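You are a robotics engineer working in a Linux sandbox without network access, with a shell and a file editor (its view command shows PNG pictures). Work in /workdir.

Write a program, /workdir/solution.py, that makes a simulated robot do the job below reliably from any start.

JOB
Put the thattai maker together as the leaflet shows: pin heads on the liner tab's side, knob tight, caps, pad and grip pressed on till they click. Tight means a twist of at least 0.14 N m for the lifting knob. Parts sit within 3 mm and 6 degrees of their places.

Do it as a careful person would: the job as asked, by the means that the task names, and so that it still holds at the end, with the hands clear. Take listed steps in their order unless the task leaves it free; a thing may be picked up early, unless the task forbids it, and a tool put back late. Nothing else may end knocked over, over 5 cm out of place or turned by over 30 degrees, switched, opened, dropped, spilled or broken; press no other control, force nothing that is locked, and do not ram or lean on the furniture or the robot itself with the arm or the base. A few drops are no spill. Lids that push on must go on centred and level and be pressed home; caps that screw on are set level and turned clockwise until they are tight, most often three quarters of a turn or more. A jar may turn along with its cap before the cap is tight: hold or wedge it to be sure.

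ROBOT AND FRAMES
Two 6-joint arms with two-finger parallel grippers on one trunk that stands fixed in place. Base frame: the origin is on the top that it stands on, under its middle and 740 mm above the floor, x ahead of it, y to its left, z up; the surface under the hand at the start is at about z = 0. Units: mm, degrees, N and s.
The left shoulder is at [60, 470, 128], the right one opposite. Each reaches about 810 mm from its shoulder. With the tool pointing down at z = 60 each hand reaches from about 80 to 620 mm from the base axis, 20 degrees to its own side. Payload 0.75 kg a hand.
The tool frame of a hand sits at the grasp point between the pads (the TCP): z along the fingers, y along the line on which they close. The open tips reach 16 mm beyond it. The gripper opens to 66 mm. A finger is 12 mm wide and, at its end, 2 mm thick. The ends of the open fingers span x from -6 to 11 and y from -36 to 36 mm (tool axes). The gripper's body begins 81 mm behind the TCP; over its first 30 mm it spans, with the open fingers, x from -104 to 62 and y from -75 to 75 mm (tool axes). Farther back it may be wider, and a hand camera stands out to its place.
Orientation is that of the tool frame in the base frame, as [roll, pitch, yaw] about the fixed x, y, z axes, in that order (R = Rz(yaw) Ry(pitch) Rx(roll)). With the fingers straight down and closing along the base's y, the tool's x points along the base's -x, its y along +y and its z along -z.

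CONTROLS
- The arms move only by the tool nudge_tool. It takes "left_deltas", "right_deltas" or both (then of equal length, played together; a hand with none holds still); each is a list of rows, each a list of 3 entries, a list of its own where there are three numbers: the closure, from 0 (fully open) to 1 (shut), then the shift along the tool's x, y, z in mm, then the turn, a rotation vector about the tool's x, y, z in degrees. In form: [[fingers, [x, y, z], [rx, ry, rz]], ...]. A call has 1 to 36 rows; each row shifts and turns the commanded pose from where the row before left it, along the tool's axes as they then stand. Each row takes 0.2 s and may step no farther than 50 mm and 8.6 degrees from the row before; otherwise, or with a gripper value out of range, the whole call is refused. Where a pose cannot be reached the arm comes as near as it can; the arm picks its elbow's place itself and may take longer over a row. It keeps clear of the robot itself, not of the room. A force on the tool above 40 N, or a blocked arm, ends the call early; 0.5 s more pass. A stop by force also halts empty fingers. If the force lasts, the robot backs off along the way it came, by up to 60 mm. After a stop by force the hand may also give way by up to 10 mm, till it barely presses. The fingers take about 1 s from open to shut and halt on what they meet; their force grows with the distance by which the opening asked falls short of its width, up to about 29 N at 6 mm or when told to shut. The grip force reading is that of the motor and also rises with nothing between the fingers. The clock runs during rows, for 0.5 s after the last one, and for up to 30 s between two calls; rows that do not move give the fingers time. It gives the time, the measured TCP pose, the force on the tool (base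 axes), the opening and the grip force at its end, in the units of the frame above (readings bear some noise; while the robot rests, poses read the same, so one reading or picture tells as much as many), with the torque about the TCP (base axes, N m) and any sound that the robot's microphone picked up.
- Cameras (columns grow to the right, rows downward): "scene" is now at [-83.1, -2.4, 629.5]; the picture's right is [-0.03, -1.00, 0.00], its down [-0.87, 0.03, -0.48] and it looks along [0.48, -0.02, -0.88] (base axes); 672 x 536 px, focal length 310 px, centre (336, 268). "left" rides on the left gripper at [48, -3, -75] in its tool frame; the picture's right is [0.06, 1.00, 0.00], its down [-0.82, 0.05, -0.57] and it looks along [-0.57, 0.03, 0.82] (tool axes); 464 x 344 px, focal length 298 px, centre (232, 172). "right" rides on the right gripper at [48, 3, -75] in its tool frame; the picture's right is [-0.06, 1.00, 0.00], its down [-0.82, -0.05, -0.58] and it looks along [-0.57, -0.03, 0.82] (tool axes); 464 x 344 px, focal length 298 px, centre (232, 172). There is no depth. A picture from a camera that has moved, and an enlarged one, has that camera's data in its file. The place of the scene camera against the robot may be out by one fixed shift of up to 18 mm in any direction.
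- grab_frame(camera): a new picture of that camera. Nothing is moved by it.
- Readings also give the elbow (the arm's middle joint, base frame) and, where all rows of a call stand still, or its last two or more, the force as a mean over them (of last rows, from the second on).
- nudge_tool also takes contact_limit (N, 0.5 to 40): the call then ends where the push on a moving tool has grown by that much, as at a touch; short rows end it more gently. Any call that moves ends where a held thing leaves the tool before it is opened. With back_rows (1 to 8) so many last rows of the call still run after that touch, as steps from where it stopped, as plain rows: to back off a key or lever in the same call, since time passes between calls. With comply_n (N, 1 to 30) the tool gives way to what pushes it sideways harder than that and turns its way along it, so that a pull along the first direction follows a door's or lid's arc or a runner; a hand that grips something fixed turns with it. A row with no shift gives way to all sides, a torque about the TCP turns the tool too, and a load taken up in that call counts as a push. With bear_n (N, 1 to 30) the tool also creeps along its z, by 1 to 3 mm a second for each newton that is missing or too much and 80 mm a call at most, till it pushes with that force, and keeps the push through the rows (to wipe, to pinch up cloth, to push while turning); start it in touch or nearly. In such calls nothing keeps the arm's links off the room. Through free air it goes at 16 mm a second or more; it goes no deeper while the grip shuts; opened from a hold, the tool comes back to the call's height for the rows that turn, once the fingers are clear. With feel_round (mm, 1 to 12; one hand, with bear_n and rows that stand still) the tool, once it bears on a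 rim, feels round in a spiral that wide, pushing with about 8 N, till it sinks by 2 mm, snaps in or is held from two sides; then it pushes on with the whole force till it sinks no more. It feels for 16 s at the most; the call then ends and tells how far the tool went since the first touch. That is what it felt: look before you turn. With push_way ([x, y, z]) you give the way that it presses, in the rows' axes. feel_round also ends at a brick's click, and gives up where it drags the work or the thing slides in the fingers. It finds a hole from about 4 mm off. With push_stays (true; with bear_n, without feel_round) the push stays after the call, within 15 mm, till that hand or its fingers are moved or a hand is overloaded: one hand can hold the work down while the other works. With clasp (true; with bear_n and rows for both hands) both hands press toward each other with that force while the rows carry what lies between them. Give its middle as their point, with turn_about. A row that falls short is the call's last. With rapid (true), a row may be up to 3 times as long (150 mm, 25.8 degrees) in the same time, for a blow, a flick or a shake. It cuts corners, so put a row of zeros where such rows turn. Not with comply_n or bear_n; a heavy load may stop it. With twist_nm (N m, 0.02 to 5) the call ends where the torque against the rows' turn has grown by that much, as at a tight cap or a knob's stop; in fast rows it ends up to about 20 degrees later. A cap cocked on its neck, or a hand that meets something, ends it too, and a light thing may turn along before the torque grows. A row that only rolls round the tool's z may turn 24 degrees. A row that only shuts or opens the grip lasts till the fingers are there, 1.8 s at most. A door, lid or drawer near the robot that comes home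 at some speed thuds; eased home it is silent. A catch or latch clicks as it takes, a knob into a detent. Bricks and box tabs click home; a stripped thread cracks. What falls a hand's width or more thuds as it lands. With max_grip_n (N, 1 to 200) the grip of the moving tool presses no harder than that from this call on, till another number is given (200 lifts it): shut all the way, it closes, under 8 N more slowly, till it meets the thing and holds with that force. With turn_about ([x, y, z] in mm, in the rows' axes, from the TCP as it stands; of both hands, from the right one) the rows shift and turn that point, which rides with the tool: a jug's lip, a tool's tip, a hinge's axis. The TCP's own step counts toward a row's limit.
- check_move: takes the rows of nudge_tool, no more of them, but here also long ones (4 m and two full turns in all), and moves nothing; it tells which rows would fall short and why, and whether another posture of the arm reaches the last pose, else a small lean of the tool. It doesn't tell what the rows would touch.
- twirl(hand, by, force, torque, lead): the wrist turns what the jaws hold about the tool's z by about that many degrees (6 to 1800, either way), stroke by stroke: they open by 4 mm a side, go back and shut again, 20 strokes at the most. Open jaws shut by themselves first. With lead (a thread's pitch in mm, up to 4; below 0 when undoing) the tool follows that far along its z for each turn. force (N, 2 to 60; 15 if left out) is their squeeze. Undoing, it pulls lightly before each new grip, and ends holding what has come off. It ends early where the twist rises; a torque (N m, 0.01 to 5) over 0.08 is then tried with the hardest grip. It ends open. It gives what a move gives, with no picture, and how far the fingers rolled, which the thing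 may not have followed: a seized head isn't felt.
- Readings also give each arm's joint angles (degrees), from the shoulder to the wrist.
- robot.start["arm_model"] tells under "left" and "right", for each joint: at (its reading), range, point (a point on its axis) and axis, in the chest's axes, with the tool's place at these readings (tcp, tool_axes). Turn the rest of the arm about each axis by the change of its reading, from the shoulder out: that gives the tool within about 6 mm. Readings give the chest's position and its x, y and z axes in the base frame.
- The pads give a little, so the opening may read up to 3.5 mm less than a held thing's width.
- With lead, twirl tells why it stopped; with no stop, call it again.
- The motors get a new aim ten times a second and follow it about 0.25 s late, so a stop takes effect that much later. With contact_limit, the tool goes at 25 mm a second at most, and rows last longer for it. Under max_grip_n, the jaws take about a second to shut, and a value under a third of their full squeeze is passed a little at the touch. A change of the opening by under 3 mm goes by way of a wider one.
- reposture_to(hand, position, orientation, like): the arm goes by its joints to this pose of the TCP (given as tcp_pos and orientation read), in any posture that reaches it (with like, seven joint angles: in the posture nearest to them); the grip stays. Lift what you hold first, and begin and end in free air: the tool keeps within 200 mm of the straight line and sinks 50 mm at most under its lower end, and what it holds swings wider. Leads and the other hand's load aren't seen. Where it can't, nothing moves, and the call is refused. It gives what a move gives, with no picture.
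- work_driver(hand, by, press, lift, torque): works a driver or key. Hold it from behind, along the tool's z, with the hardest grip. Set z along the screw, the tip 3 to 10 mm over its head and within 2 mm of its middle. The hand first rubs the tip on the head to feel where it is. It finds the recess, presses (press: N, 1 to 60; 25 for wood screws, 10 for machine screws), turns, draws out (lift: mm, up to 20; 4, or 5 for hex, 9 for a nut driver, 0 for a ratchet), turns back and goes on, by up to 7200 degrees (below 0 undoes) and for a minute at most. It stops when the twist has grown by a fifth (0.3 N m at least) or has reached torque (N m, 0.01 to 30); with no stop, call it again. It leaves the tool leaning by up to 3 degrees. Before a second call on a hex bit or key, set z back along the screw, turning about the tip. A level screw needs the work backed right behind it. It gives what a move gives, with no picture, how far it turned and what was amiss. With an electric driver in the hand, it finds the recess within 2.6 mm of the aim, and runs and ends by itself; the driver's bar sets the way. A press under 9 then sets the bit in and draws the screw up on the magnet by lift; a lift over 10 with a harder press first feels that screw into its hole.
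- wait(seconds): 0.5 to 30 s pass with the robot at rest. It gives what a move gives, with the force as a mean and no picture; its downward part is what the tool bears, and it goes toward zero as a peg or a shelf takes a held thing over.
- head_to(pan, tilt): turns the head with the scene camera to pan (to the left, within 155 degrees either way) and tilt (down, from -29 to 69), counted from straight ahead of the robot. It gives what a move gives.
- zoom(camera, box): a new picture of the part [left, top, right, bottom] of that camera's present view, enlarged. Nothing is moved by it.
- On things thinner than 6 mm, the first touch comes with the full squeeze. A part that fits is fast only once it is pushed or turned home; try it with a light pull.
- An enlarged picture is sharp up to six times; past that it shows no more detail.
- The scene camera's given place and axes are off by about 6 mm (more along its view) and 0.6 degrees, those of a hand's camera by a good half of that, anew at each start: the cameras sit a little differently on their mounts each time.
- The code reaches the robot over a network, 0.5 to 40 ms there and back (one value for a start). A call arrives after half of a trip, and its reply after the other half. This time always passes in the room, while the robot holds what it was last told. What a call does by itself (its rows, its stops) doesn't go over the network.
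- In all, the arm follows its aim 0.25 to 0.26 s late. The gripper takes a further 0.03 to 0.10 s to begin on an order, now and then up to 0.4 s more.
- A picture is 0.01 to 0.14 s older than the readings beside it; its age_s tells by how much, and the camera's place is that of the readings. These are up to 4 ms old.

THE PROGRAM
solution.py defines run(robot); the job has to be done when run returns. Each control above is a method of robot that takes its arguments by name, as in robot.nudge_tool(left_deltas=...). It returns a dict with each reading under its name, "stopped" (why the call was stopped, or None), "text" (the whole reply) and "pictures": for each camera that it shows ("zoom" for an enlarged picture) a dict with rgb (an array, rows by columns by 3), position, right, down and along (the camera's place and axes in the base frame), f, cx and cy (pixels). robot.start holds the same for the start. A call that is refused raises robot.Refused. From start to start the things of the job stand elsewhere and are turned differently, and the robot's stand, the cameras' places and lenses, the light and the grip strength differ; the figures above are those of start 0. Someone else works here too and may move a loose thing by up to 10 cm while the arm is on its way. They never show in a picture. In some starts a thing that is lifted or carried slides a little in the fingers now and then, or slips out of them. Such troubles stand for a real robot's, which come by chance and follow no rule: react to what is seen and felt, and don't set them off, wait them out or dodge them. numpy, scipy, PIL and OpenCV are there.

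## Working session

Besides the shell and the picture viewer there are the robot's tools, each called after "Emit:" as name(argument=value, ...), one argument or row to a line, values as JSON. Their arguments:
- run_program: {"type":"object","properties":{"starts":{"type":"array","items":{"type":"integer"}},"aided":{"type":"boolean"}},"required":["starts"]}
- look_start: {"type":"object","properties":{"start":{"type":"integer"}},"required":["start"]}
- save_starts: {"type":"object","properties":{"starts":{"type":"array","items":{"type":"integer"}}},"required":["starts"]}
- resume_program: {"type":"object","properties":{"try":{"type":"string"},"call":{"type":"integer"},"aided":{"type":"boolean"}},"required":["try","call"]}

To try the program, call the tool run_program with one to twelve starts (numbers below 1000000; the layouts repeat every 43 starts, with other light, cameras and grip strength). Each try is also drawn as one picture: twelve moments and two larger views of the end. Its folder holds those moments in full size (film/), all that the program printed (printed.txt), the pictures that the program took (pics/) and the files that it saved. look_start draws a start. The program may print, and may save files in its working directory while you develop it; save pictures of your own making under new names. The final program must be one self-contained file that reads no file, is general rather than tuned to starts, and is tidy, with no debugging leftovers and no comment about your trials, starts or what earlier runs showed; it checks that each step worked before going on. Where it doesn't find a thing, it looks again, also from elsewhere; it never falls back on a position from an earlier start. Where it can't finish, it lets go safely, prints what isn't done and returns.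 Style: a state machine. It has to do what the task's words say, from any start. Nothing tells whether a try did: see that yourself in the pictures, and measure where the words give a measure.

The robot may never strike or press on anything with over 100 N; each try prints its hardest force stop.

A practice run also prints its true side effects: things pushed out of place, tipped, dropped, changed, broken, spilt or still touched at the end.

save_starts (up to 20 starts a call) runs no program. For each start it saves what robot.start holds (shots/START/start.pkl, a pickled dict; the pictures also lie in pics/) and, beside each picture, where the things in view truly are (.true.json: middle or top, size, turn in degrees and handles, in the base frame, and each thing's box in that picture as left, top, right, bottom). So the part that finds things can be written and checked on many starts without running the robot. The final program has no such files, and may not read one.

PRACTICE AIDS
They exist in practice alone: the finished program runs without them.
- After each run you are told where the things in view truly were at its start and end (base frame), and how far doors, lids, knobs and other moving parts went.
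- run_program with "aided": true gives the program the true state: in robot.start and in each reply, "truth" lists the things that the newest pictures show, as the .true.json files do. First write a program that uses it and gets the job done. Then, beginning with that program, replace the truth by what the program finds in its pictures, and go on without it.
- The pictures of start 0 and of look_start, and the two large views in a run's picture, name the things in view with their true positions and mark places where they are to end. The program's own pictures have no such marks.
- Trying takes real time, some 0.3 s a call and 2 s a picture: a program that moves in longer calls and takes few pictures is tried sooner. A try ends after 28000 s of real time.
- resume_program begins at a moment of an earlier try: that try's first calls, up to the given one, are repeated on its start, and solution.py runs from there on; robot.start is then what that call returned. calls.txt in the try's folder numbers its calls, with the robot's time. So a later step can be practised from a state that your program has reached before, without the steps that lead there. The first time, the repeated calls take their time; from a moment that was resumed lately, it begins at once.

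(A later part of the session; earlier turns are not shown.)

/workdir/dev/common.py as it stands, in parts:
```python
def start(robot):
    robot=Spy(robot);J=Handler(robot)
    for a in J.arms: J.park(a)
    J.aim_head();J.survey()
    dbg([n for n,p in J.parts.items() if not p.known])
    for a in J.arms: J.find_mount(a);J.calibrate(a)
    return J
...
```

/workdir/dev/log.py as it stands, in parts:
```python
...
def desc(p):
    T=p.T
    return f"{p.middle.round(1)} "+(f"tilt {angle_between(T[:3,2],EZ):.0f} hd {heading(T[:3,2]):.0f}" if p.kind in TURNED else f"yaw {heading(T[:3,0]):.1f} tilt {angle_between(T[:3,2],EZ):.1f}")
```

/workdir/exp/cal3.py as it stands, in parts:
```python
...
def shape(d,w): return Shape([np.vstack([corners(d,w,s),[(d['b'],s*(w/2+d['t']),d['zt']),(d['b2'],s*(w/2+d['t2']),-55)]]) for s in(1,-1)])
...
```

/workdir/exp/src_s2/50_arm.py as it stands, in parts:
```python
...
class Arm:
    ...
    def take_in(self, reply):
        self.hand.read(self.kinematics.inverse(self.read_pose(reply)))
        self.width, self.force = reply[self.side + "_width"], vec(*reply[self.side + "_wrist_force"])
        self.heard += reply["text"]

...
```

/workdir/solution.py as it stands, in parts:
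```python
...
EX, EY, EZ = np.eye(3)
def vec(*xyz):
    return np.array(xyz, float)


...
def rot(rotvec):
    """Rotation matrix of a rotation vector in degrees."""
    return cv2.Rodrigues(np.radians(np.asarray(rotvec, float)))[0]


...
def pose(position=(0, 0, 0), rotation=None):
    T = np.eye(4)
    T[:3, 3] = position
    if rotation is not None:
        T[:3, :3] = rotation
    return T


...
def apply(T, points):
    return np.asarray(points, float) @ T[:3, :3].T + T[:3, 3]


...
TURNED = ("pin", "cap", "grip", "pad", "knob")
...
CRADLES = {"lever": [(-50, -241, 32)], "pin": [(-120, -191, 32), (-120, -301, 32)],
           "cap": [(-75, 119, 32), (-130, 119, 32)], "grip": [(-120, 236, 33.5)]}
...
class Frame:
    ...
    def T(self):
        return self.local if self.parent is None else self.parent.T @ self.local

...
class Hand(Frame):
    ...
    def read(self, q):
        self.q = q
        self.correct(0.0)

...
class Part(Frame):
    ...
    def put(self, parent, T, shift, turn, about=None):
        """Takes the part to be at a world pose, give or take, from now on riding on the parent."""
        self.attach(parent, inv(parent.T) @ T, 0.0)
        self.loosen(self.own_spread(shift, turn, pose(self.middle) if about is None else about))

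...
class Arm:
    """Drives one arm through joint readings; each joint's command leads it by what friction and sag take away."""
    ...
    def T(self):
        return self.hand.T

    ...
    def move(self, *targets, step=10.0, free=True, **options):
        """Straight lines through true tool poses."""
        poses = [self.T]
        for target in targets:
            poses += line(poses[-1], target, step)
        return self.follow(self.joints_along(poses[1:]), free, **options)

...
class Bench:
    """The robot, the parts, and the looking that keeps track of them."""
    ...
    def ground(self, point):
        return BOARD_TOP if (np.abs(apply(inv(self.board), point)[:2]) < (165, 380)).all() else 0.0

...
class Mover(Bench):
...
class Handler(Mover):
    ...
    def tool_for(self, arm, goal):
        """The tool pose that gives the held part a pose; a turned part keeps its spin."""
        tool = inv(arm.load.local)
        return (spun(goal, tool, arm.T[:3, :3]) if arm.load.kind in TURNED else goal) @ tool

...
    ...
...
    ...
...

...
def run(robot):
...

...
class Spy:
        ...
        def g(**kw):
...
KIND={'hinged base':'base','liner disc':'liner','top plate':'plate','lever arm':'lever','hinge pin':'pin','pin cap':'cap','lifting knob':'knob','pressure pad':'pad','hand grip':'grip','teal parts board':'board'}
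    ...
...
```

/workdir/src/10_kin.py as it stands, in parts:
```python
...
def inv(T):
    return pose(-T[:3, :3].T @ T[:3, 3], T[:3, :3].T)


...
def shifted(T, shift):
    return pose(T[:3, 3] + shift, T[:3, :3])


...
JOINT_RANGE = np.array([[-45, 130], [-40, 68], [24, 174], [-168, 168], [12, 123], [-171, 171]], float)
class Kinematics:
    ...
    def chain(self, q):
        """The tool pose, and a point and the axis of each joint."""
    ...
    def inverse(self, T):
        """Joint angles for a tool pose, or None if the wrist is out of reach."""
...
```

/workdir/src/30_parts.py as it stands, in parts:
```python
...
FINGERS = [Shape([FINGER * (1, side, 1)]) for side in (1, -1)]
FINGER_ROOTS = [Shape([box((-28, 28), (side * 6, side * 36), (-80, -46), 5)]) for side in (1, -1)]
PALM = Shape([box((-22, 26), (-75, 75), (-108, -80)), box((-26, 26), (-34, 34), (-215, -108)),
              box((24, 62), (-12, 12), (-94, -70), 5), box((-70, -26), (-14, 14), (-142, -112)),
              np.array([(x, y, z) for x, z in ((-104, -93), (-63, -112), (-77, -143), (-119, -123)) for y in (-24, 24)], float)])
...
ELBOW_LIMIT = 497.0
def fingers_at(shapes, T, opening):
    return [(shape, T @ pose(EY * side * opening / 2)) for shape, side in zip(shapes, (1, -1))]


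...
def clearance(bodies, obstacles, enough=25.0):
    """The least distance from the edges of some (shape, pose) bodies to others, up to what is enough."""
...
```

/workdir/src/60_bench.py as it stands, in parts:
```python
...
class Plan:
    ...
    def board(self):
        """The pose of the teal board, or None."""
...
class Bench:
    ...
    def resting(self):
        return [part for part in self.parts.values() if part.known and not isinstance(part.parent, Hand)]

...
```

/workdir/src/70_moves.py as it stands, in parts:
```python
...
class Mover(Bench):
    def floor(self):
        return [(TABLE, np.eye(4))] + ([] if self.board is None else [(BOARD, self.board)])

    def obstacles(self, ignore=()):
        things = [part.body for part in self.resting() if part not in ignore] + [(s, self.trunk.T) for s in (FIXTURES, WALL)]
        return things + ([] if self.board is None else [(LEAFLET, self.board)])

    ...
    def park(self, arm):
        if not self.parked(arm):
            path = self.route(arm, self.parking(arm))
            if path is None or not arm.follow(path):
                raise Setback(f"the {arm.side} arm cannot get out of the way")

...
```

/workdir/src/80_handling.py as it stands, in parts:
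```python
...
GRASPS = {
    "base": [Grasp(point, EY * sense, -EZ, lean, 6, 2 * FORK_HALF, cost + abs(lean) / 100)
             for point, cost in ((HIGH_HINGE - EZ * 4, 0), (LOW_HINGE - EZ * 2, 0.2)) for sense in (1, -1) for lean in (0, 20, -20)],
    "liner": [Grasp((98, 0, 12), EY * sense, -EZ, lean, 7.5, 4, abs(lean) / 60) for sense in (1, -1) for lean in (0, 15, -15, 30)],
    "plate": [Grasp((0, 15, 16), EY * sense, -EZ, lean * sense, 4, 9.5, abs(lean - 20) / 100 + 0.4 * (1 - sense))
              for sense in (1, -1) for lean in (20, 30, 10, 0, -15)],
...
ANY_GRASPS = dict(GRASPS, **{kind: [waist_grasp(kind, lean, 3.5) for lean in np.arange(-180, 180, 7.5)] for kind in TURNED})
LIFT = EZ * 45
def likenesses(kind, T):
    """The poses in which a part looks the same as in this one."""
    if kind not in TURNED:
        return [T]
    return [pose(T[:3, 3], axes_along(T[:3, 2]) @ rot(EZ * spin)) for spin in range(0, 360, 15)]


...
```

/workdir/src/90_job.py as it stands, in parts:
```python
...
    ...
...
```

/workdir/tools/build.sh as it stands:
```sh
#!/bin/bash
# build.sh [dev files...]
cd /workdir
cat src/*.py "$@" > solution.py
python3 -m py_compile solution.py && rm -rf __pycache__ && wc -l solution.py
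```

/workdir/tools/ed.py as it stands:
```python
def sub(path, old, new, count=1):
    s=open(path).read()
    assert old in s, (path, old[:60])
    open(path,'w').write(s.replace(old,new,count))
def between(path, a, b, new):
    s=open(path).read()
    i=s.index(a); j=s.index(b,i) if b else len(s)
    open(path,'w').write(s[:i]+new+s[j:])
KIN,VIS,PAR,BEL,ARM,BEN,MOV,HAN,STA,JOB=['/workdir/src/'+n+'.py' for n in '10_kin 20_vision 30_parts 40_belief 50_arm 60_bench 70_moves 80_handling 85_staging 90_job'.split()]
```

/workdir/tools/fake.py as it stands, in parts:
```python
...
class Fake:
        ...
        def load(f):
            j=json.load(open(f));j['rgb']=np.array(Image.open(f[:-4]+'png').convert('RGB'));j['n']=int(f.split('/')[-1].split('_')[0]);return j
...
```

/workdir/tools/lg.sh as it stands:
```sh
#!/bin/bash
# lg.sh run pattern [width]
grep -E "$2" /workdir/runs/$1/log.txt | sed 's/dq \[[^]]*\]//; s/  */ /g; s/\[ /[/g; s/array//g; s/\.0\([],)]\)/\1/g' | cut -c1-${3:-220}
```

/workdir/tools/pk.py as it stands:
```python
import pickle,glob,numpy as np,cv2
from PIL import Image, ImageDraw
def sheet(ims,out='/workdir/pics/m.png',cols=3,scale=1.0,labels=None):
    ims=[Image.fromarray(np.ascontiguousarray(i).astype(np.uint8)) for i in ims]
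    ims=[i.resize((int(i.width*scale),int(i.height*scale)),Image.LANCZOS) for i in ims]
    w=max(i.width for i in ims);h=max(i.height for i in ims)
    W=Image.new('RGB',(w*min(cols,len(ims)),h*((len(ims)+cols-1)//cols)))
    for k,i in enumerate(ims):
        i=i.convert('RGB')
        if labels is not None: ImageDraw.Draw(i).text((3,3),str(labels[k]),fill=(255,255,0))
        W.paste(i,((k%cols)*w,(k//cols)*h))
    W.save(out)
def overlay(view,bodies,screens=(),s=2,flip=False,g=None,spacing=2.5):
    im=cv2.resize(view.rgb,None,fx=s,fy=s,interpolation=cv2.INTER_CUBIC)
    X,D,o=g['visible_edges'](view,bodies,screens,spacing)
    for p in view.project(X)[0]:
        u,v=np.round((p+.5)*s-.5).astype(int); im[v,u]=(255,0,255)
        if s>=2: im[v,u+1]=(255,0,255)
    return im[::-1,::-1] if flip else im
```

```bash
            if part.parent is self.world and clearance(swept, [part.body]) < min(15, clearance([self.base.body], [part.body]) - 1):
                if any(self.relay(part, list(self.layouts(part, tilt, swept))) for tilt in (0, 90, 180)):
                    return
        self.park(self.other(arm))
        self.pick(arm, self.base, grasp)
        held = inv(self.base.local)
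        arm.follow(arm.joints_along([T @ held for T in way]), free=False)
        self.check_hold(arm)
        self.let_go(arm, self.world)
        T = self.base.T
        self.base.put(self.world, pose((*T[:2, 3], BOARD_TOP), rot(EZ * heading(T[:3, 0]))), (4, 4, 0.2), (0.1, 0.1, 3))
        arm.move(shifted(arm.T, LIFT), step=6.0)
        self.confirm(arm, self.base)
EOF
cat > src/90_job.py <<'EOF'


# ---------------------------------------------------------------- the job

class Step:
    """One line of the leaflet. A part goes to its seat on a host along a way, with its lead point first.
    It is lined up at the first of the stops, in mm short of the seat, and looked at again at each of the others."""

    def __init__(self, name, host, seat, way, stops, finish, lead=(0, 0, 0), pin=None):
        self.name, self.host, self.seat, self.way, self.stops = name, host, seat, way, stops
        self.finish, self.lead, self.pin = finish, vec(*lead), pin
        self.fast, self.done, self.setbacks = False, False, 0


def hinge_steps(which, hinge):
    return [Step(which + " pin", "base", pose(hinge + EX * FORK_HALF, axes_along(EX)), -EX, (60, 47, 36, 15, 0), "release", -EZ * PIN_SHAFT),
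            Step(which + " cap", "base", pose(hinge - EX * FORK_HALF, axes_along(-EX)), EX, (18, 5), "back_up", pin=which + " pin")]


def leaflet():
    return [Step("liner", "base", pose(EZ * BASE_TOP), -EZ, (18, 0), "release"),
            Step("plate", "base", pose(LOW_HINGE - KNUCKLE), -EZ, (24, 13, 0), "release", KNUCKLE),
            *hinge_steps("low", LOW_HINGE),
            Step("knob", "plate", pose(KNOB_SEAT + EZ), -EZ, (14, 4.5), "screw"),
            Step("pad", "plate", pose(PAD_SEAT), -EZ, (14, 4), "press"),
            Step("lever", "base", pose(HIGH_HINGE), -EZ, (27, 14, 0), "release"),
            *hinge_steps("high", HIGH_HINGE),
            Step("grip", "lever", pose(EY * ROD_START, axes_along(EY)), -EY, (62, 47, 26, 6), "back_up", pin="high pin")]


class Job(Stager):
    """The state machine. Each state is a method that gives the name of the next; a setback leads to `recover`."""

    PATIENCE = 7
    PITCH, THREAD_LENGTH, TIGHT = 1.0, 6.0, 0.21

    def __init__(self, robot):
        super().__init__(Link(robot))
        self.steps = leaflet()
        self.step, self.arm, self.backer, self.calibrated = self.steps[0], None, None, []

    def run(self):
        state = "take_stock"
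        while state:
            try:
                state = getattr(self, state)()
            except Setback as setback:
                print(f"{self.step.name}: {setback}")
                self.step.setbacks += 1
                state = "recover" if self.step.setbacks <= self.PATIENCE else "give_up"

    # ---- what the states share

    @property
    def part(self):
        return self.parts[self.step.name]

    @property
    def host(self):
        return self.parts[self.step.host]

    @property
    def way(self):
        return self.host.T[:3, :3] @ self.step.way

    def seat(self, short=0.0):
        return shifted(self.host.T @ self.step.seat, -self.way * short)

    def misfit(self):
        """How far the part's lead point is short of its seat and beside its way, and the part's angle from its seat."""
        part, seat = self.part, self.seat()
        miss = apply(seat, self.step.lead) - apply(part.T, self.step.lead)
        angle = angle_between(part.T[:3, 2], seat[:3, 2]) if part.kind in TURNED else gap(part.T, seat)[1]
        return miss @ self.way, np.linalg.norm(np.cross(miss, self.way)), angle

    def engaged(self):
        short, beside, angle = self.misfit()
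        return -5 < short < self.step.stops[0] - 4 and beside < 6 and angle < 15

    def inspect(self, short=0.0):
        """Looks at the part and its host with every camera that is near; gives how well the part was seen."""
        watched = list(dict.fromkeys([self.base, self.host, self.part]))
        focus = (apply(self.seat(short), self.step.lead) + apply(self.seat(short), self.part.shape.middle)) / 2
        cameras = [arm.camera for arm in self.arms if not self.parked(arm)] + [self.head]
        fits = [self.look(camera, focus, 35 + 0.7 * self.part.shape.radius, watched) for camera in cameras]
        seen = [max((fit.score for fit in column if fit and fit.count > 15), default=0.0) for column in zip(*fits)]
        if seen[0] < self.SEEN:
            self.base.lose()
            raise Setback("the base is not where it was")
        return seen[-1]

    def touched(self):
        """The work may have shifted under a hand."""
        self.base.loosen(spread_of((1.5, 1.5, 0), (0, 0, 1)))
        if self.host is not self.base:
            self.host.loosen(spread_of(0.3, 0.3))
        if self.arm.load:
            self.check_hold(self.arm)
            self.jostle(self.arm, 0.5)

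    def clicked(self):
        """Whether the part has snapped home and not popped off again."""
        for sound in self.robot.sounds:
            if sound in ("snap", "click", "pop") and self.part.kind in ("cap", "pad", "grip"):
                self.step.fast = sound != "pop"
        self.robot.sounds.clear()
        return self.step.fast

    def fittings(self, holds):
        """Adds to each (cost, arm, grasp) what it takes to bring the part to its seat with it."""
        leave = -self.way * (self.step.stops[0] + 8)
        return [(cost + self.easiest(arm, self.part, grasp, self.seat(), leave)[0], arm, grasp) for cost, arm, grasp in holds
                if not (self.step.pin and arm is self.right)]

    def advance(self, stop, sway):
        """Moves the held part along its way to a stop, circling by `sway` to find the opening."""
        arm, start = self.arm, self.misfit()[0]
        shares = np.linspace(0, 1, max(int(abs(start - stop) / 1.5), 24 if sway else 3) + 1)[1:]
        sideways = axes_along(self.way)[:, :2] if self.part.kind in TURNED else self.host.T[:3, :2] * (1, 0.3)
        circles = [sway * np.sin(np.pi * s) ** 0.5 * sideways @ (np.cos(6 * np.pi * s), np.sin(6 * np.pi * s)) for s in shares]
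        poses = [self.tool_for(arm, shifted(self.seat(start + (stop - start) * s), circle)) for s, circle in zip(shares, circles)]
        arm.follow(arm.joints_along(line(arm.T, poses[0], 1.5) + poses[1:]), free=False)
        self.touched()
        self.inspect(stop)

    def dismiss_backer(self):
        arm, self.backer = self.backer, None
        if arm:
            self.let_go(arm, None, -self.base.T[:3, 0])
            arm.move(shifted(arm.T, self.base.T[:3, :3] @ vec(35, 0, 25)), step=6.0)

    # ---- the states

    def take_stock(self):
        for arm in self.arms:
            self.park(arm)
        if self.board is None:
            self.aim_head()
        self.survey()
        for arm in self.arms:
            if arm not in self.calibrated:
                self.find_mount(arm)
                self.calibrate(arm)
                self.calibrated.append(arm)
        return "choose"

    def choose(self):
        undone = [step for step in self.steps if not step.done]
        if not undone:
            return "finish"
        self.step = undone[0]
        if not (self.host.known and self.part.known):
            return "search"
        if self.arm and self.arm.load:
            return "present"
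        if self.site_cost(self.base.T) > (1 if self.step is self.steps[0] else 1.5):
            return "place_base"
        return "fetch"

    def search(self):
        raise Setback(f"the {self.part.kind if self.host.known else self.host.kind} is not found")

    def place_base(self):
        self.slide_base()
        self.step.setbacks += 0.5
        return "take_stock" if self.step.setbacks <= self.PATIENCE else "give_up"

    def fetch(self):
        choice = cheapest(self.fittings(self.holds(self.part, GRASPS[self.part.kind])))
        if choice is None or choice[0] > 4:
            return "regrasp"
        _, self.arm, grasp = choice
        self.park(self.other(self.arm))
        self.pick(self.arm, self.part, grasp)
        if self.engaged():
            return "insert"
        self.lift(self.arm)
        return "present"

    def regrasp(self):
        """Lays the part down so that it can be taken as the step needs it; a part on its head goes by way of its side."""
        part = self.part
        fittings = [option for option in self.fittings((grasp.cost, arm, grasp) for arm in self.arms for grasp in GRASPS[part.kind])
                    if option[0] < np.inf]
        if not fittings:
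            return "place_base"
        ready = [(cost + min(c + self.easiest(arm, part, grasp, T)[0] for c, arm, grasp in fittings), T)
                 for cost, T in self.layouts(part, LOOKS[part.kind][3][0])]
        if not self.relay(part, ready):
            turning = [waist_grasp(part.kind, lean, 3.5) for lean in (52.5, 142.5)] if part.kind in TURNED else []
            halfway = [(cost + self.easiest(arm, part, grasp, T)[0], T)
                       for cost, T in self.layouts(part, 90) for arm in self.arms for grasp in turning]
            if not self.relay(part, halfway) and not self.relay(part, list(self.layouts(part, 180))):
                raise Setback(f"no hand can take the {part.kind} as it lies")
        self.step.setbacks += 0.5
        return "fetch" if self.step.setbacks <= self.PATIENCE else "give_up"

    def present(self):
        """Carries the part to just before its seat and lines it up there by sight."""
        arm, standoff = self.arm, self.step.stops[0]
        leave = -self.way * (standoff + 8)
        seat = self.easiest(arm, self.part, arm.grasp, self.seat(), leave)[1]
        if seat is None:
            self.put_aside(arm)
            return "place_base"
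        tool = seat @ arm.grasp.tool
        if self.step.finish == "screw":
            tool = tool @ pose(rotation=rot(EZ * (-140 - arm.kinematics.mirror * arm.joints_along([tool])[0][5])))
        self.travel(arm, shifted(tool, leave + EZ * 8))
        self.check_hold(arm)
        self.jostle(arm)
        self.touched()
        self.watch(arm, apply(self.seat(standoff), self.step.lead), tool)
        for each in self.arms:
            self.look(each.camera, bearings=True)
        for attempt in range(6):
            self.check_hold(arm)
            if self.inspect(standoff) < self.SEEN:
                self.put_aside(arm)
                raise Setback(f"the {self.part.kind} has turned in the fingers")
            short, beside, angle = self.misfit()
            if attempt and abs(short - standoff) < 2.5 and beside < 1.8 and angle < 1.2:
                break
            arm.settle(self.tool_for(arm, self.seat(standoff)), 1.2, 4.0)
        return "insert"

    def insert(self):
        for stop in self.step.stops[1:]:
            if stop and self.misfit()[0] < stop:
                continue
            for sway in (0.0, 1.3, 2.3):
                self.advance(stop or -0.7, sway)
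                short, beside, angle = self.misfit()
                if self.clicked() or (short < stop + 2.5 if stop else short < 1.5 and beside < 1.2 + 0.3 * sway and angle < 3):
                    break
            else:
                raise Setback(f"the {self.part.kind} does not go in")
        return self.step.finish

    def back_up(self):
        """The other hand holds the hinge pin by its head against the coming push."""
        arm, pin = self.other(self.arm), self.parts[self.step.pin]
        pin.loosen(spread_of((0, 0, 2), 0))
        self.look(arm.camera, pin.middle, 55, [pin])
        worker = self.arm.bodies(self.arm.joints_along([self.tool_for(self.arm, self.seat())])[0])
        leave, options = self.base.T[:3, :3] @ vec(35, 0, 25), []
        for cost, each, grasp in self.holds(pin, [waist_grasp("pin", lean, 5) for lean in range(25, 60, 5)], leave):
            if each is arm:
                apart = clearance(arm.bodies(arm.hand.readings_for(pin.T @ grasp.tool)), worker, 30.0)
                options.append((cost + (30 - apart) / 8 if apart > 10 else np.inf, grasp))
        if not cheapest(options):
            raise Setback("there is no room to hold the pin")
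        self.backer, arm.grasp = arm, cheapest(options)[1]
        self.pinch(arm, pin, arm.grasp, leave)
        if abs(arm.width - arm.grasp.width) > 4:
            raise Setback("the pin's head is not between the fingers")
        return "press"

    def press(self):
        """Pushes a little harder each time, till the part clicks."""
        for force in (2, 3, 4, 5, 6, 7, 8, 10, 12, 14):
            if self.clicked():
                return "release"
            plans = {self.arm: self.arm.leaning(self.way * force, True)}
            if self.backer:
                plans[self.backer] = self.backer.leaning(-self.way * force, self.part.kind == "cap")
            play(plans)
        raise Setback(f"the {self.part.kind} does not click")

    def screw(self):
        """Turns the knob down stroke by stroke, slowly where the thread may end, till the twist is enough."""
        arm, turned = self.arm, 0.0
        m = arm.kinematics.mirror
        quick = 360 * (min(self.misfit()[0], self.THREAD_LENGTH) - 0.7) / self.PITCH
        self.park(self.other(arm))
        while turned < 360 * (self.THREAD_LENGTH / self.PITCH + 2):
            while m * arm.hand.q[5] < 145:
                before = arm.hand.q[5]
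                if turned < quick - 5:
                    free = arm.roll(min(150 - m * before, quick - turned), 7.0, twist_nm=0.12)
                else:
                    free = arm.roll(min(150 - m * before, 10), 2.0, twist_nm=0.12)
                turned += m * (arm.hand.q[5] - before)
                if (not free or arm.torque > 0.12) and self.tighten():
                    return "release"
            self.touched()
            self.inspect(3)
            if self.misfit()[0] > self.THREAD_LENGTH + 0.7:
                break
            self.regrip()
        raise Setback("the knob does not take its thread")

    def tighten(self):
        for _ in range(30):
            self.arm.roll(0.5, 0.5)
            self.step.fast = self.arm.torque > self.TIGHT
            if self.step.fast:
                break
        return self.step.fast

    def regrip(self):
        arm, knob = self.arm, self.part
        self.let_go(arm, self.host)
        arm.roll(-150 - arm.kinematics.mirror * arm.hand.q[5], 7.0)
        if self.inspect(3) < self.SEEN or not self.engaged():
            knob.lose()
            raise Setback("the knob has come off its stud")
        T = spun(self.seat(self.misfit()[0]), arm.grasp.tool, arm.T[:3, :3])
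        arm.settle(T @ arm.grasp.tool, 1.0, 2.0)
        arm.jaws(0)
        knob.put(arm.hand, T, 0.7, 1.0)
        arm.load = knob
        self.check_hold(arm)

    def release(self):
        arm = self.arm
        if self.backer:
            play({each: each.leaning(self.way * sense) for each, sense in ((arm, 1), (self.backer, -1))})
        self.let_go(arm, self.host, self.way)
        self.dismiss_backer()
        self.park(self.other(arm))
        arm.move(shifted(arm.T, LIFT * 0.6 - arm.T[:3, 2] * 20), step=6.0)
        return "verify"

    def verify(self):
        self.arm.jaws(FULL_OPENING)
        self.touched()
        if self.inspect() < self.SEEN:
            self.part.lose()
            raise Setback(f"the {self.part.kind} is not seen in its place")
        short, beside, angle = self.misfit()
        self.clicked()
        if np.hypot(short, beside) > 2.2 or angle > 4 or not (self.step.fast or self.step.finish == "release"):
            raise Setback(f"the {self.part.kind} is not home")
        self.step.done = True
        return "choose"

    def recover(self):
        """Frees the hands from the work, then takes stock."""
        self.dismiss_backer()
        for arm in self.arms:
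            self.check_hold(arm)
            if arm.load is self.part and self.engaged() and not self.step.fast:
                arm.move(shifted(arm.T, -self.way * (self.step.stops[0] + 4 - self.misfit()[0])), step=2.0, free=False)
            elif arm.load is self.base or (arm.load is self.part and self.step.fast) or (arm.closure == 1 and not arm.load):
                self.let_go(arm, self.world if arm.load is self.base else self.host)
            elif arm.load and (arm is not self.arm or arm.load is not self.part):
                self.put_aside(arm)
        return "take_stock"

    def finish(self):
        for arm in self.arms:
            self.park(arm)
        print("The thattai maker is put together.")

    def give_up(self):
        for arm in self.arms:
            try:
                self.dismiss_backer()
                if arm.load and not self.engaged() and arm.load is not self.base:
                    self.put_aside(arm)
                arm.jaws(FULL_OPENING)
                arm.load = None
                self.park(arm)
            except Setback as setback:
                print(setback)
        print("Not done:", ", ".join(step.name for step in self.steps if not step.done))


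def run(robot):
    Job(robot).run()
EOF
python3 - <<'EOF'
import sys; sys.path.insert(0,'/workdir/tools')
from ed import *
L='/workdir/dev/log.py'
sub(L,",'F',self.force,'w'",",'w'")
open('/workdir/dev/job.py','w').write('''
def _wrap(cls,name,after):
    f=getattr(cls,name)
    def g(self,*a,**k):
        t=time.process_time();r=f(self,*a,**k);after(self,r,a,time.process_time()-t);return r
    setattr(cls,name,g)
def _state(name):
    f=getattr(Job,name)
    def g(self):
        dbg('=====',name,self.step.name)
        try: return f(self)
        except Setback as e:
            dbg('SETBACK',self.step.name,name,e,'@',' '.join(f'{x.name}' for x in traceback.extract_tb(e.__traceback__)[2:] if x.name!='g'));raise
    setattr(Job,name,g)
for _n in 'take_stock search place_base fetch regrasp present insert back_up press screw release verify recover finish give_up final_check'.split():
    if hasattr(Job,_n): _state(_n)
def _inhand(a):
    if not a or not a.load: return ''
    D=inv(a.grasp.pinch)@a.load.local@a.grasp.tool@a.grasp.pinch
    return f'inhand {D[:3,3].round(1)} {rotvec(D).round(1)}'
_wrap(Job,'inspect',lambda s,r,a,t:dbg('INS',s.step.name,a,f'seen {r:.2f}',np.round(s.misfit(),1),_inhand(s.arm)))
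_wrap(Job,'verify',lambda s,r,a,t:dbg('DONE',s.step.name,np.round(s.misfit(),1),'base',desc(s.base)))
_wrap(Bench,'survey',lambda s,r,a,t:dbg('SURVEY missing',[n for n,p in s.parts.items() if not p.known],'base',desc(s.base),'pad',desc(s.parts['pad']),'knob',desc(s.parts['knob']),f'{t:.0f}s'))
_wrap(Handler,'pinch',lambda s,r,a,t:dbg('PINCH',a[0].side,a[1].kind,desc(a[1]),'w',a[0].width,'q',a[0].hand.q.round(0),'tilt',round(angle_between(a[0].T[:3,2],-EZ)),'off',(inv(a[0].T)@a[1].T@a[2].tool)[:3,3].round(1)))
_wrap(Stager,'lay_down',lambda s,r,a,t:dbg('LAID',a[1][:3,3].round(0),a[1][:3,2].round(1)))
_wrap(Stager,'slide_base',lambda s,r,a,t:dbg('SLID',desc(s.base),round(s.site_cost(s.base.T),2)))
_wrap(Stager,'best_stroke',lambda s,r,a,t:r and dbg('STROKE',a,round(r[0],2),r[1].side,len(r[3]),r[3][-1][:3,3],round(heading(r[3][-1][:3,0])),f'{t:.0f}s'))
_wrap(Stager,'best_layout',lambda s,r,a,t:dbg('LAYOUT',len(a[1]),len(a[2]),r and round(r[0],2),f'{t:.0f}s'))
_wrap(Job,'fittings',lambda s,r,a,t:dbg('FITTINGS',sorted((round(float(c),1),x.side[0]) for c,x,g in r)[:3]))
_wrap(Arm,'roll',lambda s,r,a,t:dbg('ROLL',np.round(a,1),r,'q',round(s.hand.q[5],1),'lag',round(s.hand.q[5]-s.kinematics.inverse(s.command)[5],2),'tq',round(s.torque,2)))
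_wrap(Arm,'leaning',lambda s,r,a,t:len(a)>1 and dbg('LEAN',s.side,a[0].round(1),s.T[:3,3].round(1)))
_run=run
def run(robot): _run(Spy(robot))
''')
EOF
tools/build.sh dev/log.py dev/job.py; cat tools/fake.py | head -40
```

```text
1971 solution.py
import json
class Fake:
    """replays scene pictures of a run: zoom gives the stored picture closest to the box"""
    Refused=Exception
    def __init__(s,d,lo=1,hi=10**6):
        s.P=[]
        def load(f):
            j=json.load(open(f));j['rgb']=np.array(Image.open(f[:-4]+'png').convert('RGB'));j['n']=int(f.split('/')[-1].split('_')[0]);return j
        s.start=pickle.load(open('/workdir/shots/22/start.pkl','rb'))
        for c in('scene','left','right'): s.start['pictures'][c]=load(f'{d}/pics/000_{c}.json')
        for side,m in(('right',1),('left',-1)):
            s.start[side+'_tcp_pos']=[330,-15-435*m,250];s.start[side+'_orientation']=Rotation.from_matrix(hand_axes(20*m)).as_euler('xyz',degrees=True)
        for f in sorted(glob.glob(d+'/pics/*.json')):
            if 'true' in f: continue
            n=int(f.split('/')[-1].split('_')[0])
            if lo<=n<=hi and json.load(open(f))['position'][2]>550: s.P.append(load(f))
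        s.f=s.start['pictures']['scene']['f']
    def head_to(s,**k): pass
    def grab_frame(s,camera): return dict(pictures=dict(scene=s.P[0]))
    def zoom(s,camera,box):
        def b(p): k=s.f/p['f'];return np.array([336-p['cx']*k,268-p['cy']*k,336+(672-p['cx'])*k,268+(536-p['cy'])*k])
        p=min(s.P,key=lambda p:np.abs(b(p)-box).sum());s.last=p['n']
        return dict(pictures=dict(zoom=p))
```

```bash
cd /workdir && cat exp/hdr.py | head -12; cat tools/tab.py | head -12; ls shots | tr '\n' ' '; ls shots/1/pics; python3 -c "
import json
for t in json.load(open('shots/1/pics/000_scene.true.json'))[:12]: print({k:v for k,v in t.items() if k in('name','centre','yaw','tilt','axis')})"
```

```text
import os;os.environ["OPENBLAS_NUM_THREADS"]="1"
import sys,time,glob,pickle;sys.path.insert(0,'/workdir/tools')
from pk import *
for f in sorted(glob.glob('/workdir/src/[1-8]*.py')): exec(compile(open(f).read(),f,'exec'))
np.set_printoptions(precision=2,suppress=True,linewidth=200)
import pk
def ov(*a,**k): return pk.overlay(*a,g=globals(),**k)
def mount0(s):
    m=1 if s=='right' else -1
    return pose((48,3*m,-75),Rotation.from_matrix(np.array([[-.06*m,-.816,-.575],[.998,-.049*m,-.034*m],[0,-.576,.817]])).as_matrix())
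def axes_z(z):
    z=unit(z);x=unit(np.cross(z,EZ)) if abs(z[2])<.99 else unit(np.cross(EY,z));return np.column_stack([x,np.cross(z,x),z])
import json,glob,pickle,numpy as np
for i in list(range(45))+[86]:
    th={}
    for c in ['scene','left','right']:
        for t in json.load(open(f'shots/{i}/pics/000_{c}.true.json'))['things']:
            th.setdefault(t['name'],t)
    s=f'{i:2d} '
    for n,k in [('teal parts board','brd'),('hinged base','base'),('liner disc','lin'),('top plate','top'),('pressure pad','pad'),('lifting knob','knob')]:
        t=th.get(n)
        if t is None: s+=f'{k} ---- ';continue
        c=t['centre']
        s+=f"{k} {c[0]:.0f},{c[1]:.0f},{c[2]:.0f}"+(f" y{t['yaw']:.0f}" if k not in('pad','knob') else '')+(f" T{t['tilt']}" if t['tilt'] else '')+" | "
0 1 10 11 12 13 14 15 16 17 18 19 2 20 21 22 23 24 25 26 27 28 29 3 30 31 32 33 34 35 36 37 38 39 4 40 41 42 43 44 5 6 7 8 86 9 000_left.json
000_left.png
000_left.true.json
000_right.json
000_right.png
000_right.true.json
000_scene.json
000_scene.png
000_scene.true.jsonTraceback (most recent call last):
  File "<string>", line 3, in <module>
    for t in json.load(open('shots/1/pics/000_scene.true.json'))[:12]: print({k:v for k,v in t.items() if k in('name','centre','yaw','tilt','axis')})
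             ~~~~~~~~~~~~~~~~~~~~~~~~~~~~~~~~~~~~~~~~~~~~~~~~~~~^^^^^
KeyError: slice(None, 12, None)
```

```bash
cd /workdir && cat > exp/dry.py <<'EOF'
"""kinematic dry run of the state machine on true layouts: dry.py start..."""
import os;os.environ["OPENBLAS_NUM_THREADS"]="1"
import sys,glob,json,pickle,io,contextlib
N=int(sys.argv[1]);os.makedirs(f'/workdir/runs/dry{N}',exist_ok=True);os.chdir(f'/workdir/runs/dry{N}')
exec(compile(open('/workdir/solution.py').read(),'/workdir/solution.py','exec'))
class Fake:
    class Refused(Exception): pass
    def __init__(s):
        s.start=pickle.load(open(f'/workdir/shots/{N}/start.pkl','rb'));s.clock=0;s.turned=0
        s.T={k:pose(s.start[k+'_tcp_pos'],Rotation.from_euler('xyz',s.start[k+'_orientation'],degrees=True).as_matrix()) for k in('left','right')};s.w={k:66 for k in s.T};s.exp={k:0 for k in s.T}
    def nudge_tool(s,**kw):
        r=dict(stopped=None,text='');who=[f.name for f in traceback.extract_stack()]
        for k in s.T:
            tq=0
            for c,d,a in kw.get(k+'_deltas',[]):
                if 'screw' in who and c==1:
                    if s.turned>2150 and 'twist_nm' in kw: r['stopped']='twist';break
                    s.turned+=a[2]
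                s.T[k]=s.T[k]@pose(d,rot(a));s.w[k]=max(66*(1-c),s.exp[k]);s.clock+=.2
            if 'screw' in who and s.turned>2150: tq=.3
            r.update({k+'_tcp_pos':s.T[k][:3,3],k+'_orientation':Rotation.from_matrix(s.T[k][:3,:3]).as_euler('xyz',degrees=True),k+'_width':s.w[k],k+'_moment':[0,0,tq],k+'_wrist_force':[0,0,0]})
        if 'press' in who: r['text']='heard: snap'
        s.clock+=.5;r['clock']=s.clock
        return r
    def wait(s,**kw): return s.nudge_tool()
F=Fake();Arm.SLACK=Arm.SLACK*1e-3
th={}
for c in('scene','left','right'):
    for t in json.load(open(f'/workdir/shots/{N}/pics/000_{c}.true.json'))['things']: th.setdefault(KIND.get(t['name']),t)
ref=None
with open('/workdir/runs/018_start27/views.pkl','rb') as f:
    while ref is None or len(ref['bodies'])<11: ref=pickle.load(f)
def survey(J,*a):
    if J.board is not None: return
    b=th['board'];J.board=pose((*b['centre'][:2],0),rot(EZ*((b['yaw']+45)%90-45)));used={}
    for p in J.parts.values():
        if p.kind in CRADLES:
            k=used[p.kind]=used.get(p.kind,-1)+1;R=[T for n,T in ref['bodies'] if n==p.kind][0][:3,:3];c=apply(J.board,CRADLES[p.kind][k])
        else:
            t=th.get(p.kind) or dict(centre=apply(J.board,dict(pad=(73,131,19),knob=(-208,269,14),liner=(80,-266,24),plate=(70,255,23))[p.kind]),yaw=-90,tilt=0)
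            R=rot(EZ*t['yaw'])@rot(EY*(t['tilt'] if p.kind in TURNED else 0));c=vec(*t['centre'])
            c[2]=J.ground(c)+(R@p.shape.middle)[2]-((p.shape.points@R[2]).min() if p.kind in TURNED else 0)
        p.put(J.world,pose(c-R@p.shape.middle,R),1,1)
class G: score=.9;count=100;merit=1
Bench.survey=survey;Bench.aim_head=lambda s:None;Bench.find_mount=lambda s,a:None;Mover.calibrate=lambda s,a:None
Mover.look=lambda s,c,centre=None,radius=None,parts=(),bearings=False:[G]*len(parts)
_p=Handler.pinch
def pinch(s,a,p,g,*r): F.exp[a.side]=g.width-1;return _p(s,a,p,g,*r)
Handler.pinch=pinch
_r=Job.release
def release(s):
    if s.step.finish!='release': s.arm.move(s.tool_for(s.arm,s.seat()))
    return _r(s)
Job.release=release
Arm.leaning=lambda s,*a,**k:[s.command]
o=io.StringIO()
with contextlib.redirect_stdout(o): run(F)
L=open('log.txt').read();out=o.getvalue().strip().split('\n')
print(N,f"{F.clock:.0f}s cpu{time.process_time():.0f} slid{L.count('SLID')} laid{L.count('LAID')}",'|'.join(list(dict.fromkeys(out))[:3])[:200].replace('The thattai maker is put together.','OK'))
EOF
time python3 exp/dry.py 27; tools/lg.sh dry27 'SETB|FITT|PINCH' 170 | head -30
```

```text
27 943s cpu16 slid0 laid0 OK
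[3 15s] FITTINGS [(0, 'r'), (0.2, 'r'), (0.2, 'r')]
[8 27s] PINCH right liner [370. -307. 23.8] yaw -90.0 tilt 0.0 w 3 q [14. 6. 123. -0. 51. 14.] tilt 0 off [0. 0. 0.]
[20 61s] FITTINGS [(0, 'l'), (0.1, 'l'), (0.1, 'l')]
[26 80s] PINCH left plate [362. 214. 22.9] yaw -90.0 tilt 0.0 w 8.5 q [49. 12. 115. -23. 42. 65.] tilt 20 off [0. -0. -0.]
[39 120s] FITTINGS [(0.1, 'r'), (0.2, 'r'), (0.3, 'r')]
[46 144s] PINCH right pin [171. -232. 32.] tilt 90 hd -91 w 17 q [38. -12. 149. 41. 47. -78.] tilt 29 off [-0. -0. 0.]
[61 191s] FITTINGS [(0.1, 'l'), (0.3, 'l'), (0.3, 'l')]
[67 211s] PINCH left cap [216. 78. 32.] tilt 90 hd 89 w 17 q [53. 13. 123. 63. 37. -83.] tilt 40 off [-0. -0. 0.]
[78 243s] PINCH right pin [400.7 -43.1 43.1] tilt 90 hd -90 w 17 q [35. 26. 104. 71. 42. -108.] tilt 50 off [-0. -0. 0.]
[91 266s] FITTINGS [(0, 'l')]
[97 283s] PINCH left knob [83. 228. 14.] tilt 0 hd 0 w 27 q [85. -7. 140. 0. 47. -95.] tilt 0 off [-0. 0. 0.]
[242 581s] FITTINGS [(0, 'l'), (0.2, 'l'), (0.2, 'l')]
[248 601s] PINCH left pad [364. 90. 19.] tilt 0 hd 0 w 21 q [52. 32. 81. 0. 67. -113.] tilt 0 off [-0. 0. 0.]
[262 639s] FITTINGS [(0, 'r'), (0.3, 'r'), (0.3, 'r')]
[269 665s] PINCH right lever [241. -282. 32.] yaw 179.6 tilt 0.0 w 13 q [50. -3. 131. -0. 51. -40.] tilt 0 off [0. -0. 0.]
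[282 704s] FITTINGS [(0.4, 'r'), (0.4, 'r'), (0.5, 'r')]
[288 723s] PINCH right pin [171. -342. 32.] tilt 90 hd -91 w 17 q [4. -7. 149. 29. 69. -97.] tilt 38 off [0. 0. -0.]
[304 772s] FITTINGS [(0.3, 'l'), (0.4, 'l'), (0.4, 'l')]
[310 792s] PINCH left cap [161. 78. 32.] tilt 90 hd 89 w 17 q [63. 10. 124. 49. 35. -62.] tilt 33 off [0. -0. 0.]
[321 824s] PINCH right pin [218.3 -43.1 69.9] tilt 90 hd -90 w 17 q [55. 5. 135. 107. 29. -131.] tilt 55 off [0. -0. -0.]
[334 848s] FITTINGS [(0.4, 'l'), (0.5, 'l'), (1.2, 'l')]
[339 860s] PINCH left grip [171. 195. 33.5] tilt 90 hd 89 w 21 q [71. 7. 120. -4. 64. -17.] tilt 12 off [-0. -0. -0.]
[353 909s] PINCH right pin [218.3 -43.1 69.9] tilt 90 hd -90 w 17 q [55. 5. 135. 107. 29. -131.] tilt 55 off [0. -0. 0.]
real	0m16.239s
user	0m15.776s
sys	0m0.191s
```

```bash
cd /workdir
time (seq 0 42 | xargs -P2 -I{} sh -c 'timeout 100 python3 exp/dry.py {} 2>&1 | tail -1' | sort -n)
```

```text
0 990s cpu16 slid1 laid0 OK
KeyError: 'board'
KeyError: 'board'
KeyError: 'board'
KeyError: 'board'
KeyError: 'board'
KeyError: 'board'
KeyError: 'board'
1 1007s cpu18 slid1 laid1 OK
2 1062s cpu24 slid0 laid3 OK
3 1043s cpu16 slid2 laid1 OK
4 1028s cpu16 slid1 laid1 OK
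5 996s cpu14 slid1 laid0 OK
6 1029s cpu15 slid2 laid0 OK
7 624s cpu55 slid0 laid1 pad: no hand can take the pad as it lies|Not done: pad, lever, high pin, high cap, grip
10 1000s cpu16 slid1 laid0 OK
11 986s cpu16 slid1 laid0 OK
13 956s cpu15 slid0 laid0 OK
14 981s cpu16 slid1 laid0 OK
16 979s cpu17 slid1 laid0 OK
17 991s cpu16 slid1 laid0 OK
18 979s cpu18 slid1 laid0 OK
19 979s cpu13 slid1 laid0 OK
20 981s cpu15 slid1 laid0 OK
21 582s cpu15 slid0 laid1 knob: there is no clear way for the left arm|knob: the left arm does not reach|Not done: knob, pad, lever, high pin, high cap, grip
22 972s cpu15 slid1 laid0 OK
23 1038s cpu24 slid0 laid2 OK
24 994s cpu18 slid1 laid0 OK
26 1019s cpu20 slid2 laid1 OK
27 943s cpu15 slid0 laid0 OK
28 999s cpu18 slid1 laid0 OK
29 311s cpu41 slid1 laid0 knob: no hand can take the knob as it lies|Not done: knob, pad, lever, high pin, high cap, grip
30 1071s cpu18 slid3 laid1 OK
31 979s cpu12 slid1 laid0 OK
32 1039s cpu15 slid1 laid1 grip: there is no clear way for the left arm|OK
34 688s cpu15 slid0 laid1 knob: there is no clear way for the left arm|knob: the knob does not take its thread|Not done: knob, pad, lever, high pin, high cap, grip
35 1109s cpu31 slid1 laid3 OK
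37 945s cpu15 slid0 laid0 OK
38 1050s cpu24 slid2 laid1 OK
39 965s cpu15 slid1 laid0 OK
40 966s cpu17 slid1 laid0 OK
41 987s cpu17 slid0 laid1 OK
42 979s cpu15 slid1 laid0 OK
real	5m53.576s
user	11m14.172s
sys	0m7.903s
```

```bash
cd /workdir && for n in 7 21 29 34 2 3; do echo "--$n"; tools/lg.sh dry$n 'SETB|PINCH \w+ (pad|knob|base)|LAID|LAYOUT|STROKE' 150 | uniq | head -9; done
```

```text
--7
[91 269s] LAYOUT 16 8 0.0 0s
[97 286s] PINCH left knob [85. 254. 14.] tilt 0 hd 0 w 27 q [108. 8. 132. -26. 71. -27.] tilt 38 off [0. 0. 0.]
[105 306s] LAID [305. 160. 12.] [0. 0. 1.]
[111 321s] PINCH left knob [305. 160. 25.3] tilt 0 hd 98 w 27 q [52. 16. 106. 0. 58. -23.] tilt 0 off [-0. 0. -0.]
[256 615s] LAYOUT 0 8 None 0s
[256 615s] LAYOUT 0 256 None 0s
[256 615s] LAYOUT 0 8 None 0s
[256 615s] SETBACK pad regrasp no hand can take the pad as it lies @ 
[257 623s] LAYOUT 0 8 None 0s
--21
[93 274s] LAYOUT 8 8 0.0 0s
[93 274s] SETBACK knob regrasp there is no clear way for the left arm @ relay pick pinch pinch travel
[94 280s] LAYOUT 8 8 0.0 0s
[100 298s] PINCH left knob [115. 343. 14.] tilt 0 hd 0 w 27 q [107. -6. 151. -27. 67. -25.] tilt 38 off [-0. 0. 0.]
[101 301s] SETBACK knob regrasp there is no clear way for the left arm @ relay lay_down travel
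[108 332s] SETBACK knob present the left arm does not reach @ settle move joints_along
[117 375s] SETBACK knob present the left arm does not reach @ settle move joints_along
[126 418s] SETBACK knob present the left arm does not reach @ settle move joints_along
[135 461s] SETBACK knob present the left arm does not reach @ settle move joints_along
--29
[3 15s] STROKE (([277., 10., 12.]), 0) 0.0 left 9 [277. 10. 12.] -90 1s
[9 32s] PINCH left base [336. 9. 49.] yaw -90.0 tilt 0.0 w 40.6 q [68. 32. 73. -0. 75. 68.] tilt 0 off [-0. 0. -0.]
[105 304s] LAYOUT 0 8 None 0s
[105 304s] LAYOUT 0 256 None 0s
[105 304s] LAYOUT 0 8 None 0s
[105 304s] SETBACK knob regrasp no hand can take the knob as it lies @ 
[106 310s] LAYOUT 0 8 None 0s
[106 310s] LAYOUT 0 256 None 0s
[106 310s] LAYOUT 0 8 None 0s
--34
[93 280s] LAYOUT 13 8 0.0 0s
[99 300s] PINCH left knob [149. 289. 26.] tilt 0 hd 0 w 27 q [109. -6. 153. -49. 62. -35.] tilt 45 off [0. -0. 0.]
[100 303s] SETBACK knob regrasp there is no clear way for the left arm @ relay lay_down travel
[110 354s] SETBACK knob screw the knob does not take its thread @ 
[120 404s] SETBACK knob screw the knob does not take its thread @ 
[130 454s] SETBACK knob screw the knob does not take its thread @ 
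[140 504s] SETBACK knob screw the knob does not take its thread @ 
[150 554s] SETBACK knob screw the knob does not take its thread @ 
[160 605s] SETBACK knob screw the knob does not take its thread @ 
--2
[92 272s] LAYOUT 13 8 0.0 0s
[97 286s] PINCH left knob [225. 407. 14.] tilt 0 hd 0 w 27 q [44. 6. 136. -19. 73. -20.] tilt 38 off [0. 0. 0.]
[105 307s] LAID [305. 156. 12.] [0. 0. 1.]
[112 326s] PINCH left knob [305. 156. 25.3] tilt 0 hd 46 w 27 q [52. 17. 105. -0. 58. -83.] tilt 0 off [0. 0. 0.]
[257 623s] LAYOUT 9 8 None 0s
[257 623s] LAYOUT 9 256 0.01 0s
[263 640s] PINCH left pad [91. 323. 7.] tilt 180 hd -109 w 21 q [91. 8. 137. -9. 72. -9.] tilt 37 off [0. 0. -0.]
[272 664s] LAID [305. 323. 23.] [-0. -1. 0.]
[272 664s] LAYOUT 29 8 0.0 1s
--3
[3 14s] STROKE (([255., -10., 12.]), -6) 0.0 left 13 [255. -10. 12.] -90 1s
[3 14s] LAYOUT 28 8 0.0 0s
[9 30s] PINCH left pad [182. 58. 19.] tilt 0 hd 0 w 21 q [63. 37. 80. 22. 85. 42.] tilt 30 off [0. 0. -0.]
[18 56s] LAID [375. 100. 12.] [0. 0. 1.]
[20 66s] STROKE (([255., -10., 12.]), -6) 0.0 left 13 [255. -10. 12.] -90 1s
[27 87s] PINCH left base [193. -67. 49.] yaw -84.0 tilt 0.0 w 40.6 q [85. 43. 52. -0. 84. 91.] tilt 0 off [0. 0. 0.]
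[127 377s] PINCH left knob [60. 203. 14.] tilt 0 hd 0 w 27 q [90. -3. 135. -0. 48. -90.] tilt 0 off [-0. -0. 0.]
[278 693s] PINCH left pad [375. 100. 18.3] tilt 0 hd 86 w 21 q [50. 32. 81. 0. 67. -85.] tilt 0 off [-0. -0. -0.]
```

```bash
cd /workdir && python3 - <<'EOF'
import sys; sys.path.insert(0,'/workdir/tools')
from ed import *
sub('exp/dry.py',"    b=th['board'];J.board=pose((*b['centre'][:2],0),rot(EZ*((b['yaw']+45)%90-45)));used={}",
"""    b=th.get('board') or [dict(centre=vec(*th[k]['centre'])-CRADLES[k][0],yaw=0) for k in('lever','grip') if k in th][0];J.board=pose((*b['centre'][:2],0),rot(EZ*((b['yaw']+45)%90-45)));used={}""")
sub('exp/dry.py',"o=io.StringIO()","if len(sys.argv)>2:\n    J=Job(F);survey(J);[J.park(a) for a in J.arms];exec(open('/workdir/'+sys.argv[2]).read());sys.exit()\no=io.StringIO()")
EOF
cat > exp/q.py <<'EOF'
p=J.parts[sys.argv[3]];print(N,desc(p),'board',J.board[:2,3],'rel',apply(inv(J.board),p.middle))
from collections import Counter
a=J.left;C=Counter()
names=[x.kind for x in J.resting() if x is not p]+['fix','wall','leaf','table','board']
for g in (GRASPS if len(sys.argv)>4 else ANY_GRASPS)[p.kind]:
    for U in likenesses(p.kind,p.T):
        T=U@g.tool
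        if T[2,2]>-.5: continue
        r=[]
        for s in(0,1):
            V=shifted(T,LIFT*s);q=a.kinematics.inverse(V)
            if q is None: r.append('far');continue
            r+=[f'j{k}' for k in range(6) if not JOINT_RANGE[k,0]<q[k]<JOINT_RANGE[k,1]]
            if a.kinematics.chain(q)[1][2,1]>ELBOW_LIMIT: r.append('elbow')
        if not r:
            for n,o in zip(names,J.obstacles([p])+J.floor()):
                if clearance(fingers_at(FINGERS,T,g.gape),[o])<(-.5 if n in('table','board') else 0): r.append('f-'+n)
                if clearance(fingers_at(FINGER_ROOTS,T,g.gape)+[(PALM,T)],[o])<4: r.append('p-'+n)
        C[' '.join(sorted(set(r)))]+=1
print(dict(C))
EOF
python3 exp/dry.py 7 exp/q.py pad; python3 exp/dry.py 7 exp/q.py knob 1;  python3 exp/dry.py 29 exp/q.py knob; python3 exp/dry.py 34 exp/q.py knob 1; python3 exp/dry.py 2 exp/q.py knob 1;python3 exp/dry.py 21 exp/q.py knob 1
```

```text
7 [129.  331.   11.2] tilt 88 hd -81 board [305. -20.] rel [-176.    351.     11.24]
{'f-board f-table': 17, 'elbow': 34, 'f-table': 9, 'f-board f-table p-board': 10, 'elbow j1': 15, 'elbow j0': 3, 'f-board f-table p-board p-table': 1, 'elbow j1 j2': 8, 'f-board f-table p-fix p-table': 3, 'f-board f-table p-fix': 6, 'j1': 1, 'elbow j0 j1 j2': 4, 'elbow j0 j2': 3, 'j2': 3, 'j1 j2': 6, 'j0 j1 j2': 4, 'elbow j2': 1, 'f-board p-fix': 1, 'f-board f-table p-board p-fix p-table': 1, 'elbow j1 j2 j5': 1, 'f-board f-table p-board p-fix': 1, 'f-table p-fix': 2, 'f-board': 15, 'f-board f-table p-board p-grip': 5, 'j5': 5, 'f-table p-knob': 4, 'f-board f-table p-board p-grip p-table': 6, 'f-board f-table p-grip': 2, 'f-knob f-table p-knob p-table': 3, 'f-board p-knob': 1, 'f-knob f-table p-knob': 5, 'f-board p-grip': 4, 'f-board f-knob p-knob': 1, 'f-board p-board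 p-grip': 3, 'f-board f-knob p-board p-knob': 1, 'f-board p-board p-grip p-knob p-table': 1, 'f-board f-knob p-board p-grip p-knob p-table': 4, 'f-board p-board p-grip p-table': 1, 'f-knob f-table p-board p-grip p-knob p-table': 3, 'f-board f-knob p-board p-grip p-knob': 1, 'f-board p-grip p-knob': 1}
7 [ 85. 254.  14.] tilt 0 hd 0 board [305. -20.] rel [-220.    274.     14.01]
{'elbow': 22, 'elbow j5': 2}
29 [132.  366.   13.8] tilt 90 hd 42 board [317.  10.] rel [-185.   356.    13.8]
{'elbow j0 j2': 1, 'j0 j1 j2': 8, 'elbow j1 j2': 5, 'elbow j1': 13, 'elbow': 40, 'f-board': 15, 'f-board f-table p-grip': 2, 'f-board f-table p-board p-grip p-table': 4, 'f-board f-table': 19, 'f-board f-table p-board p-grip': 9, 'elbow j0 j1 j2': 3, 'elbow j1 j2 j5': 1, 'elbow j0': 4, 'elbow j1 j5': 1, 'elbow j5': 3, 'j0': 3, 'f-board f-fix': 8, 'f-fix f-table p-fix': 2, 'j5': 6, 'f-board f-table p-board p-table': 9, 'f-fix': 1, 'f-fix p-fix p-table': 2, 'f-fix f-table p-fix p-table': 2, 'f-fix p-table': 1, 'f-board f-fix p-table': 2, 'f-board f-table p-table': 2, 'f-fix p-fix': 4, 'j1 j2 j5': 1, 'f-board f-table p-board': 8, 'j1 j5': 1, 'j1': 3, 'f-board f-fix p-fix': 8, 'f-fix f-table p-fix p-wall': 4, 'f-fix p-fix p-table p-wall': 1, 'f-board f-fix p-board p-table': 1, 'f-fix f-table p-fix p-table p-wall': 2, 'f-fix p-fix p-wall': 1, 'j0 j2': 1, 'j1 j2': 2}
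34 [149. 289.  26.] tilt 0 hd 0 board [305. -20.] rel [-156.    309.     26.01]
{'elbow': 23, 'elbow j5': 1}
2 [225. 407.  14.] tilt 0 hd 0 board [305. -24.] rel [-80.   431.    14.01]
{'elbow': 23, 'elbow j5': 1}
21 [115. 343.  14.] tilt 0 hd 0 board [305.  80.] rel [-190.    263.     14.01]
{'elbow': 22, 'elbow j5': 2}
```

```bash
cd /workdir && ls runs/018_start27/ runs/018_start27/film | head -30; grep -l "blocked" runs/*/printed.txt runs/*/log.txt 2>/dev/null | head; python3 -c "
from PIL import Image
im=Image.open('runs/018_start27/film.png');print(im.size)"
```

```text
runs/018_start27/:
calls.txt
film
film.png
log.txt
pics
printed.txt
solution.py
views.pkl

runs/018_start27/film:
00_0s.png
01_24s.png
02_67s.png
03_97s.png
04_129s.png
05_177s.png
06_255s.png
07_329s.png
08_410s.png
09_508s.png
10_709s.png
11_795s.png
runs/010_start22/printed.txt
(1280, 1000)
```

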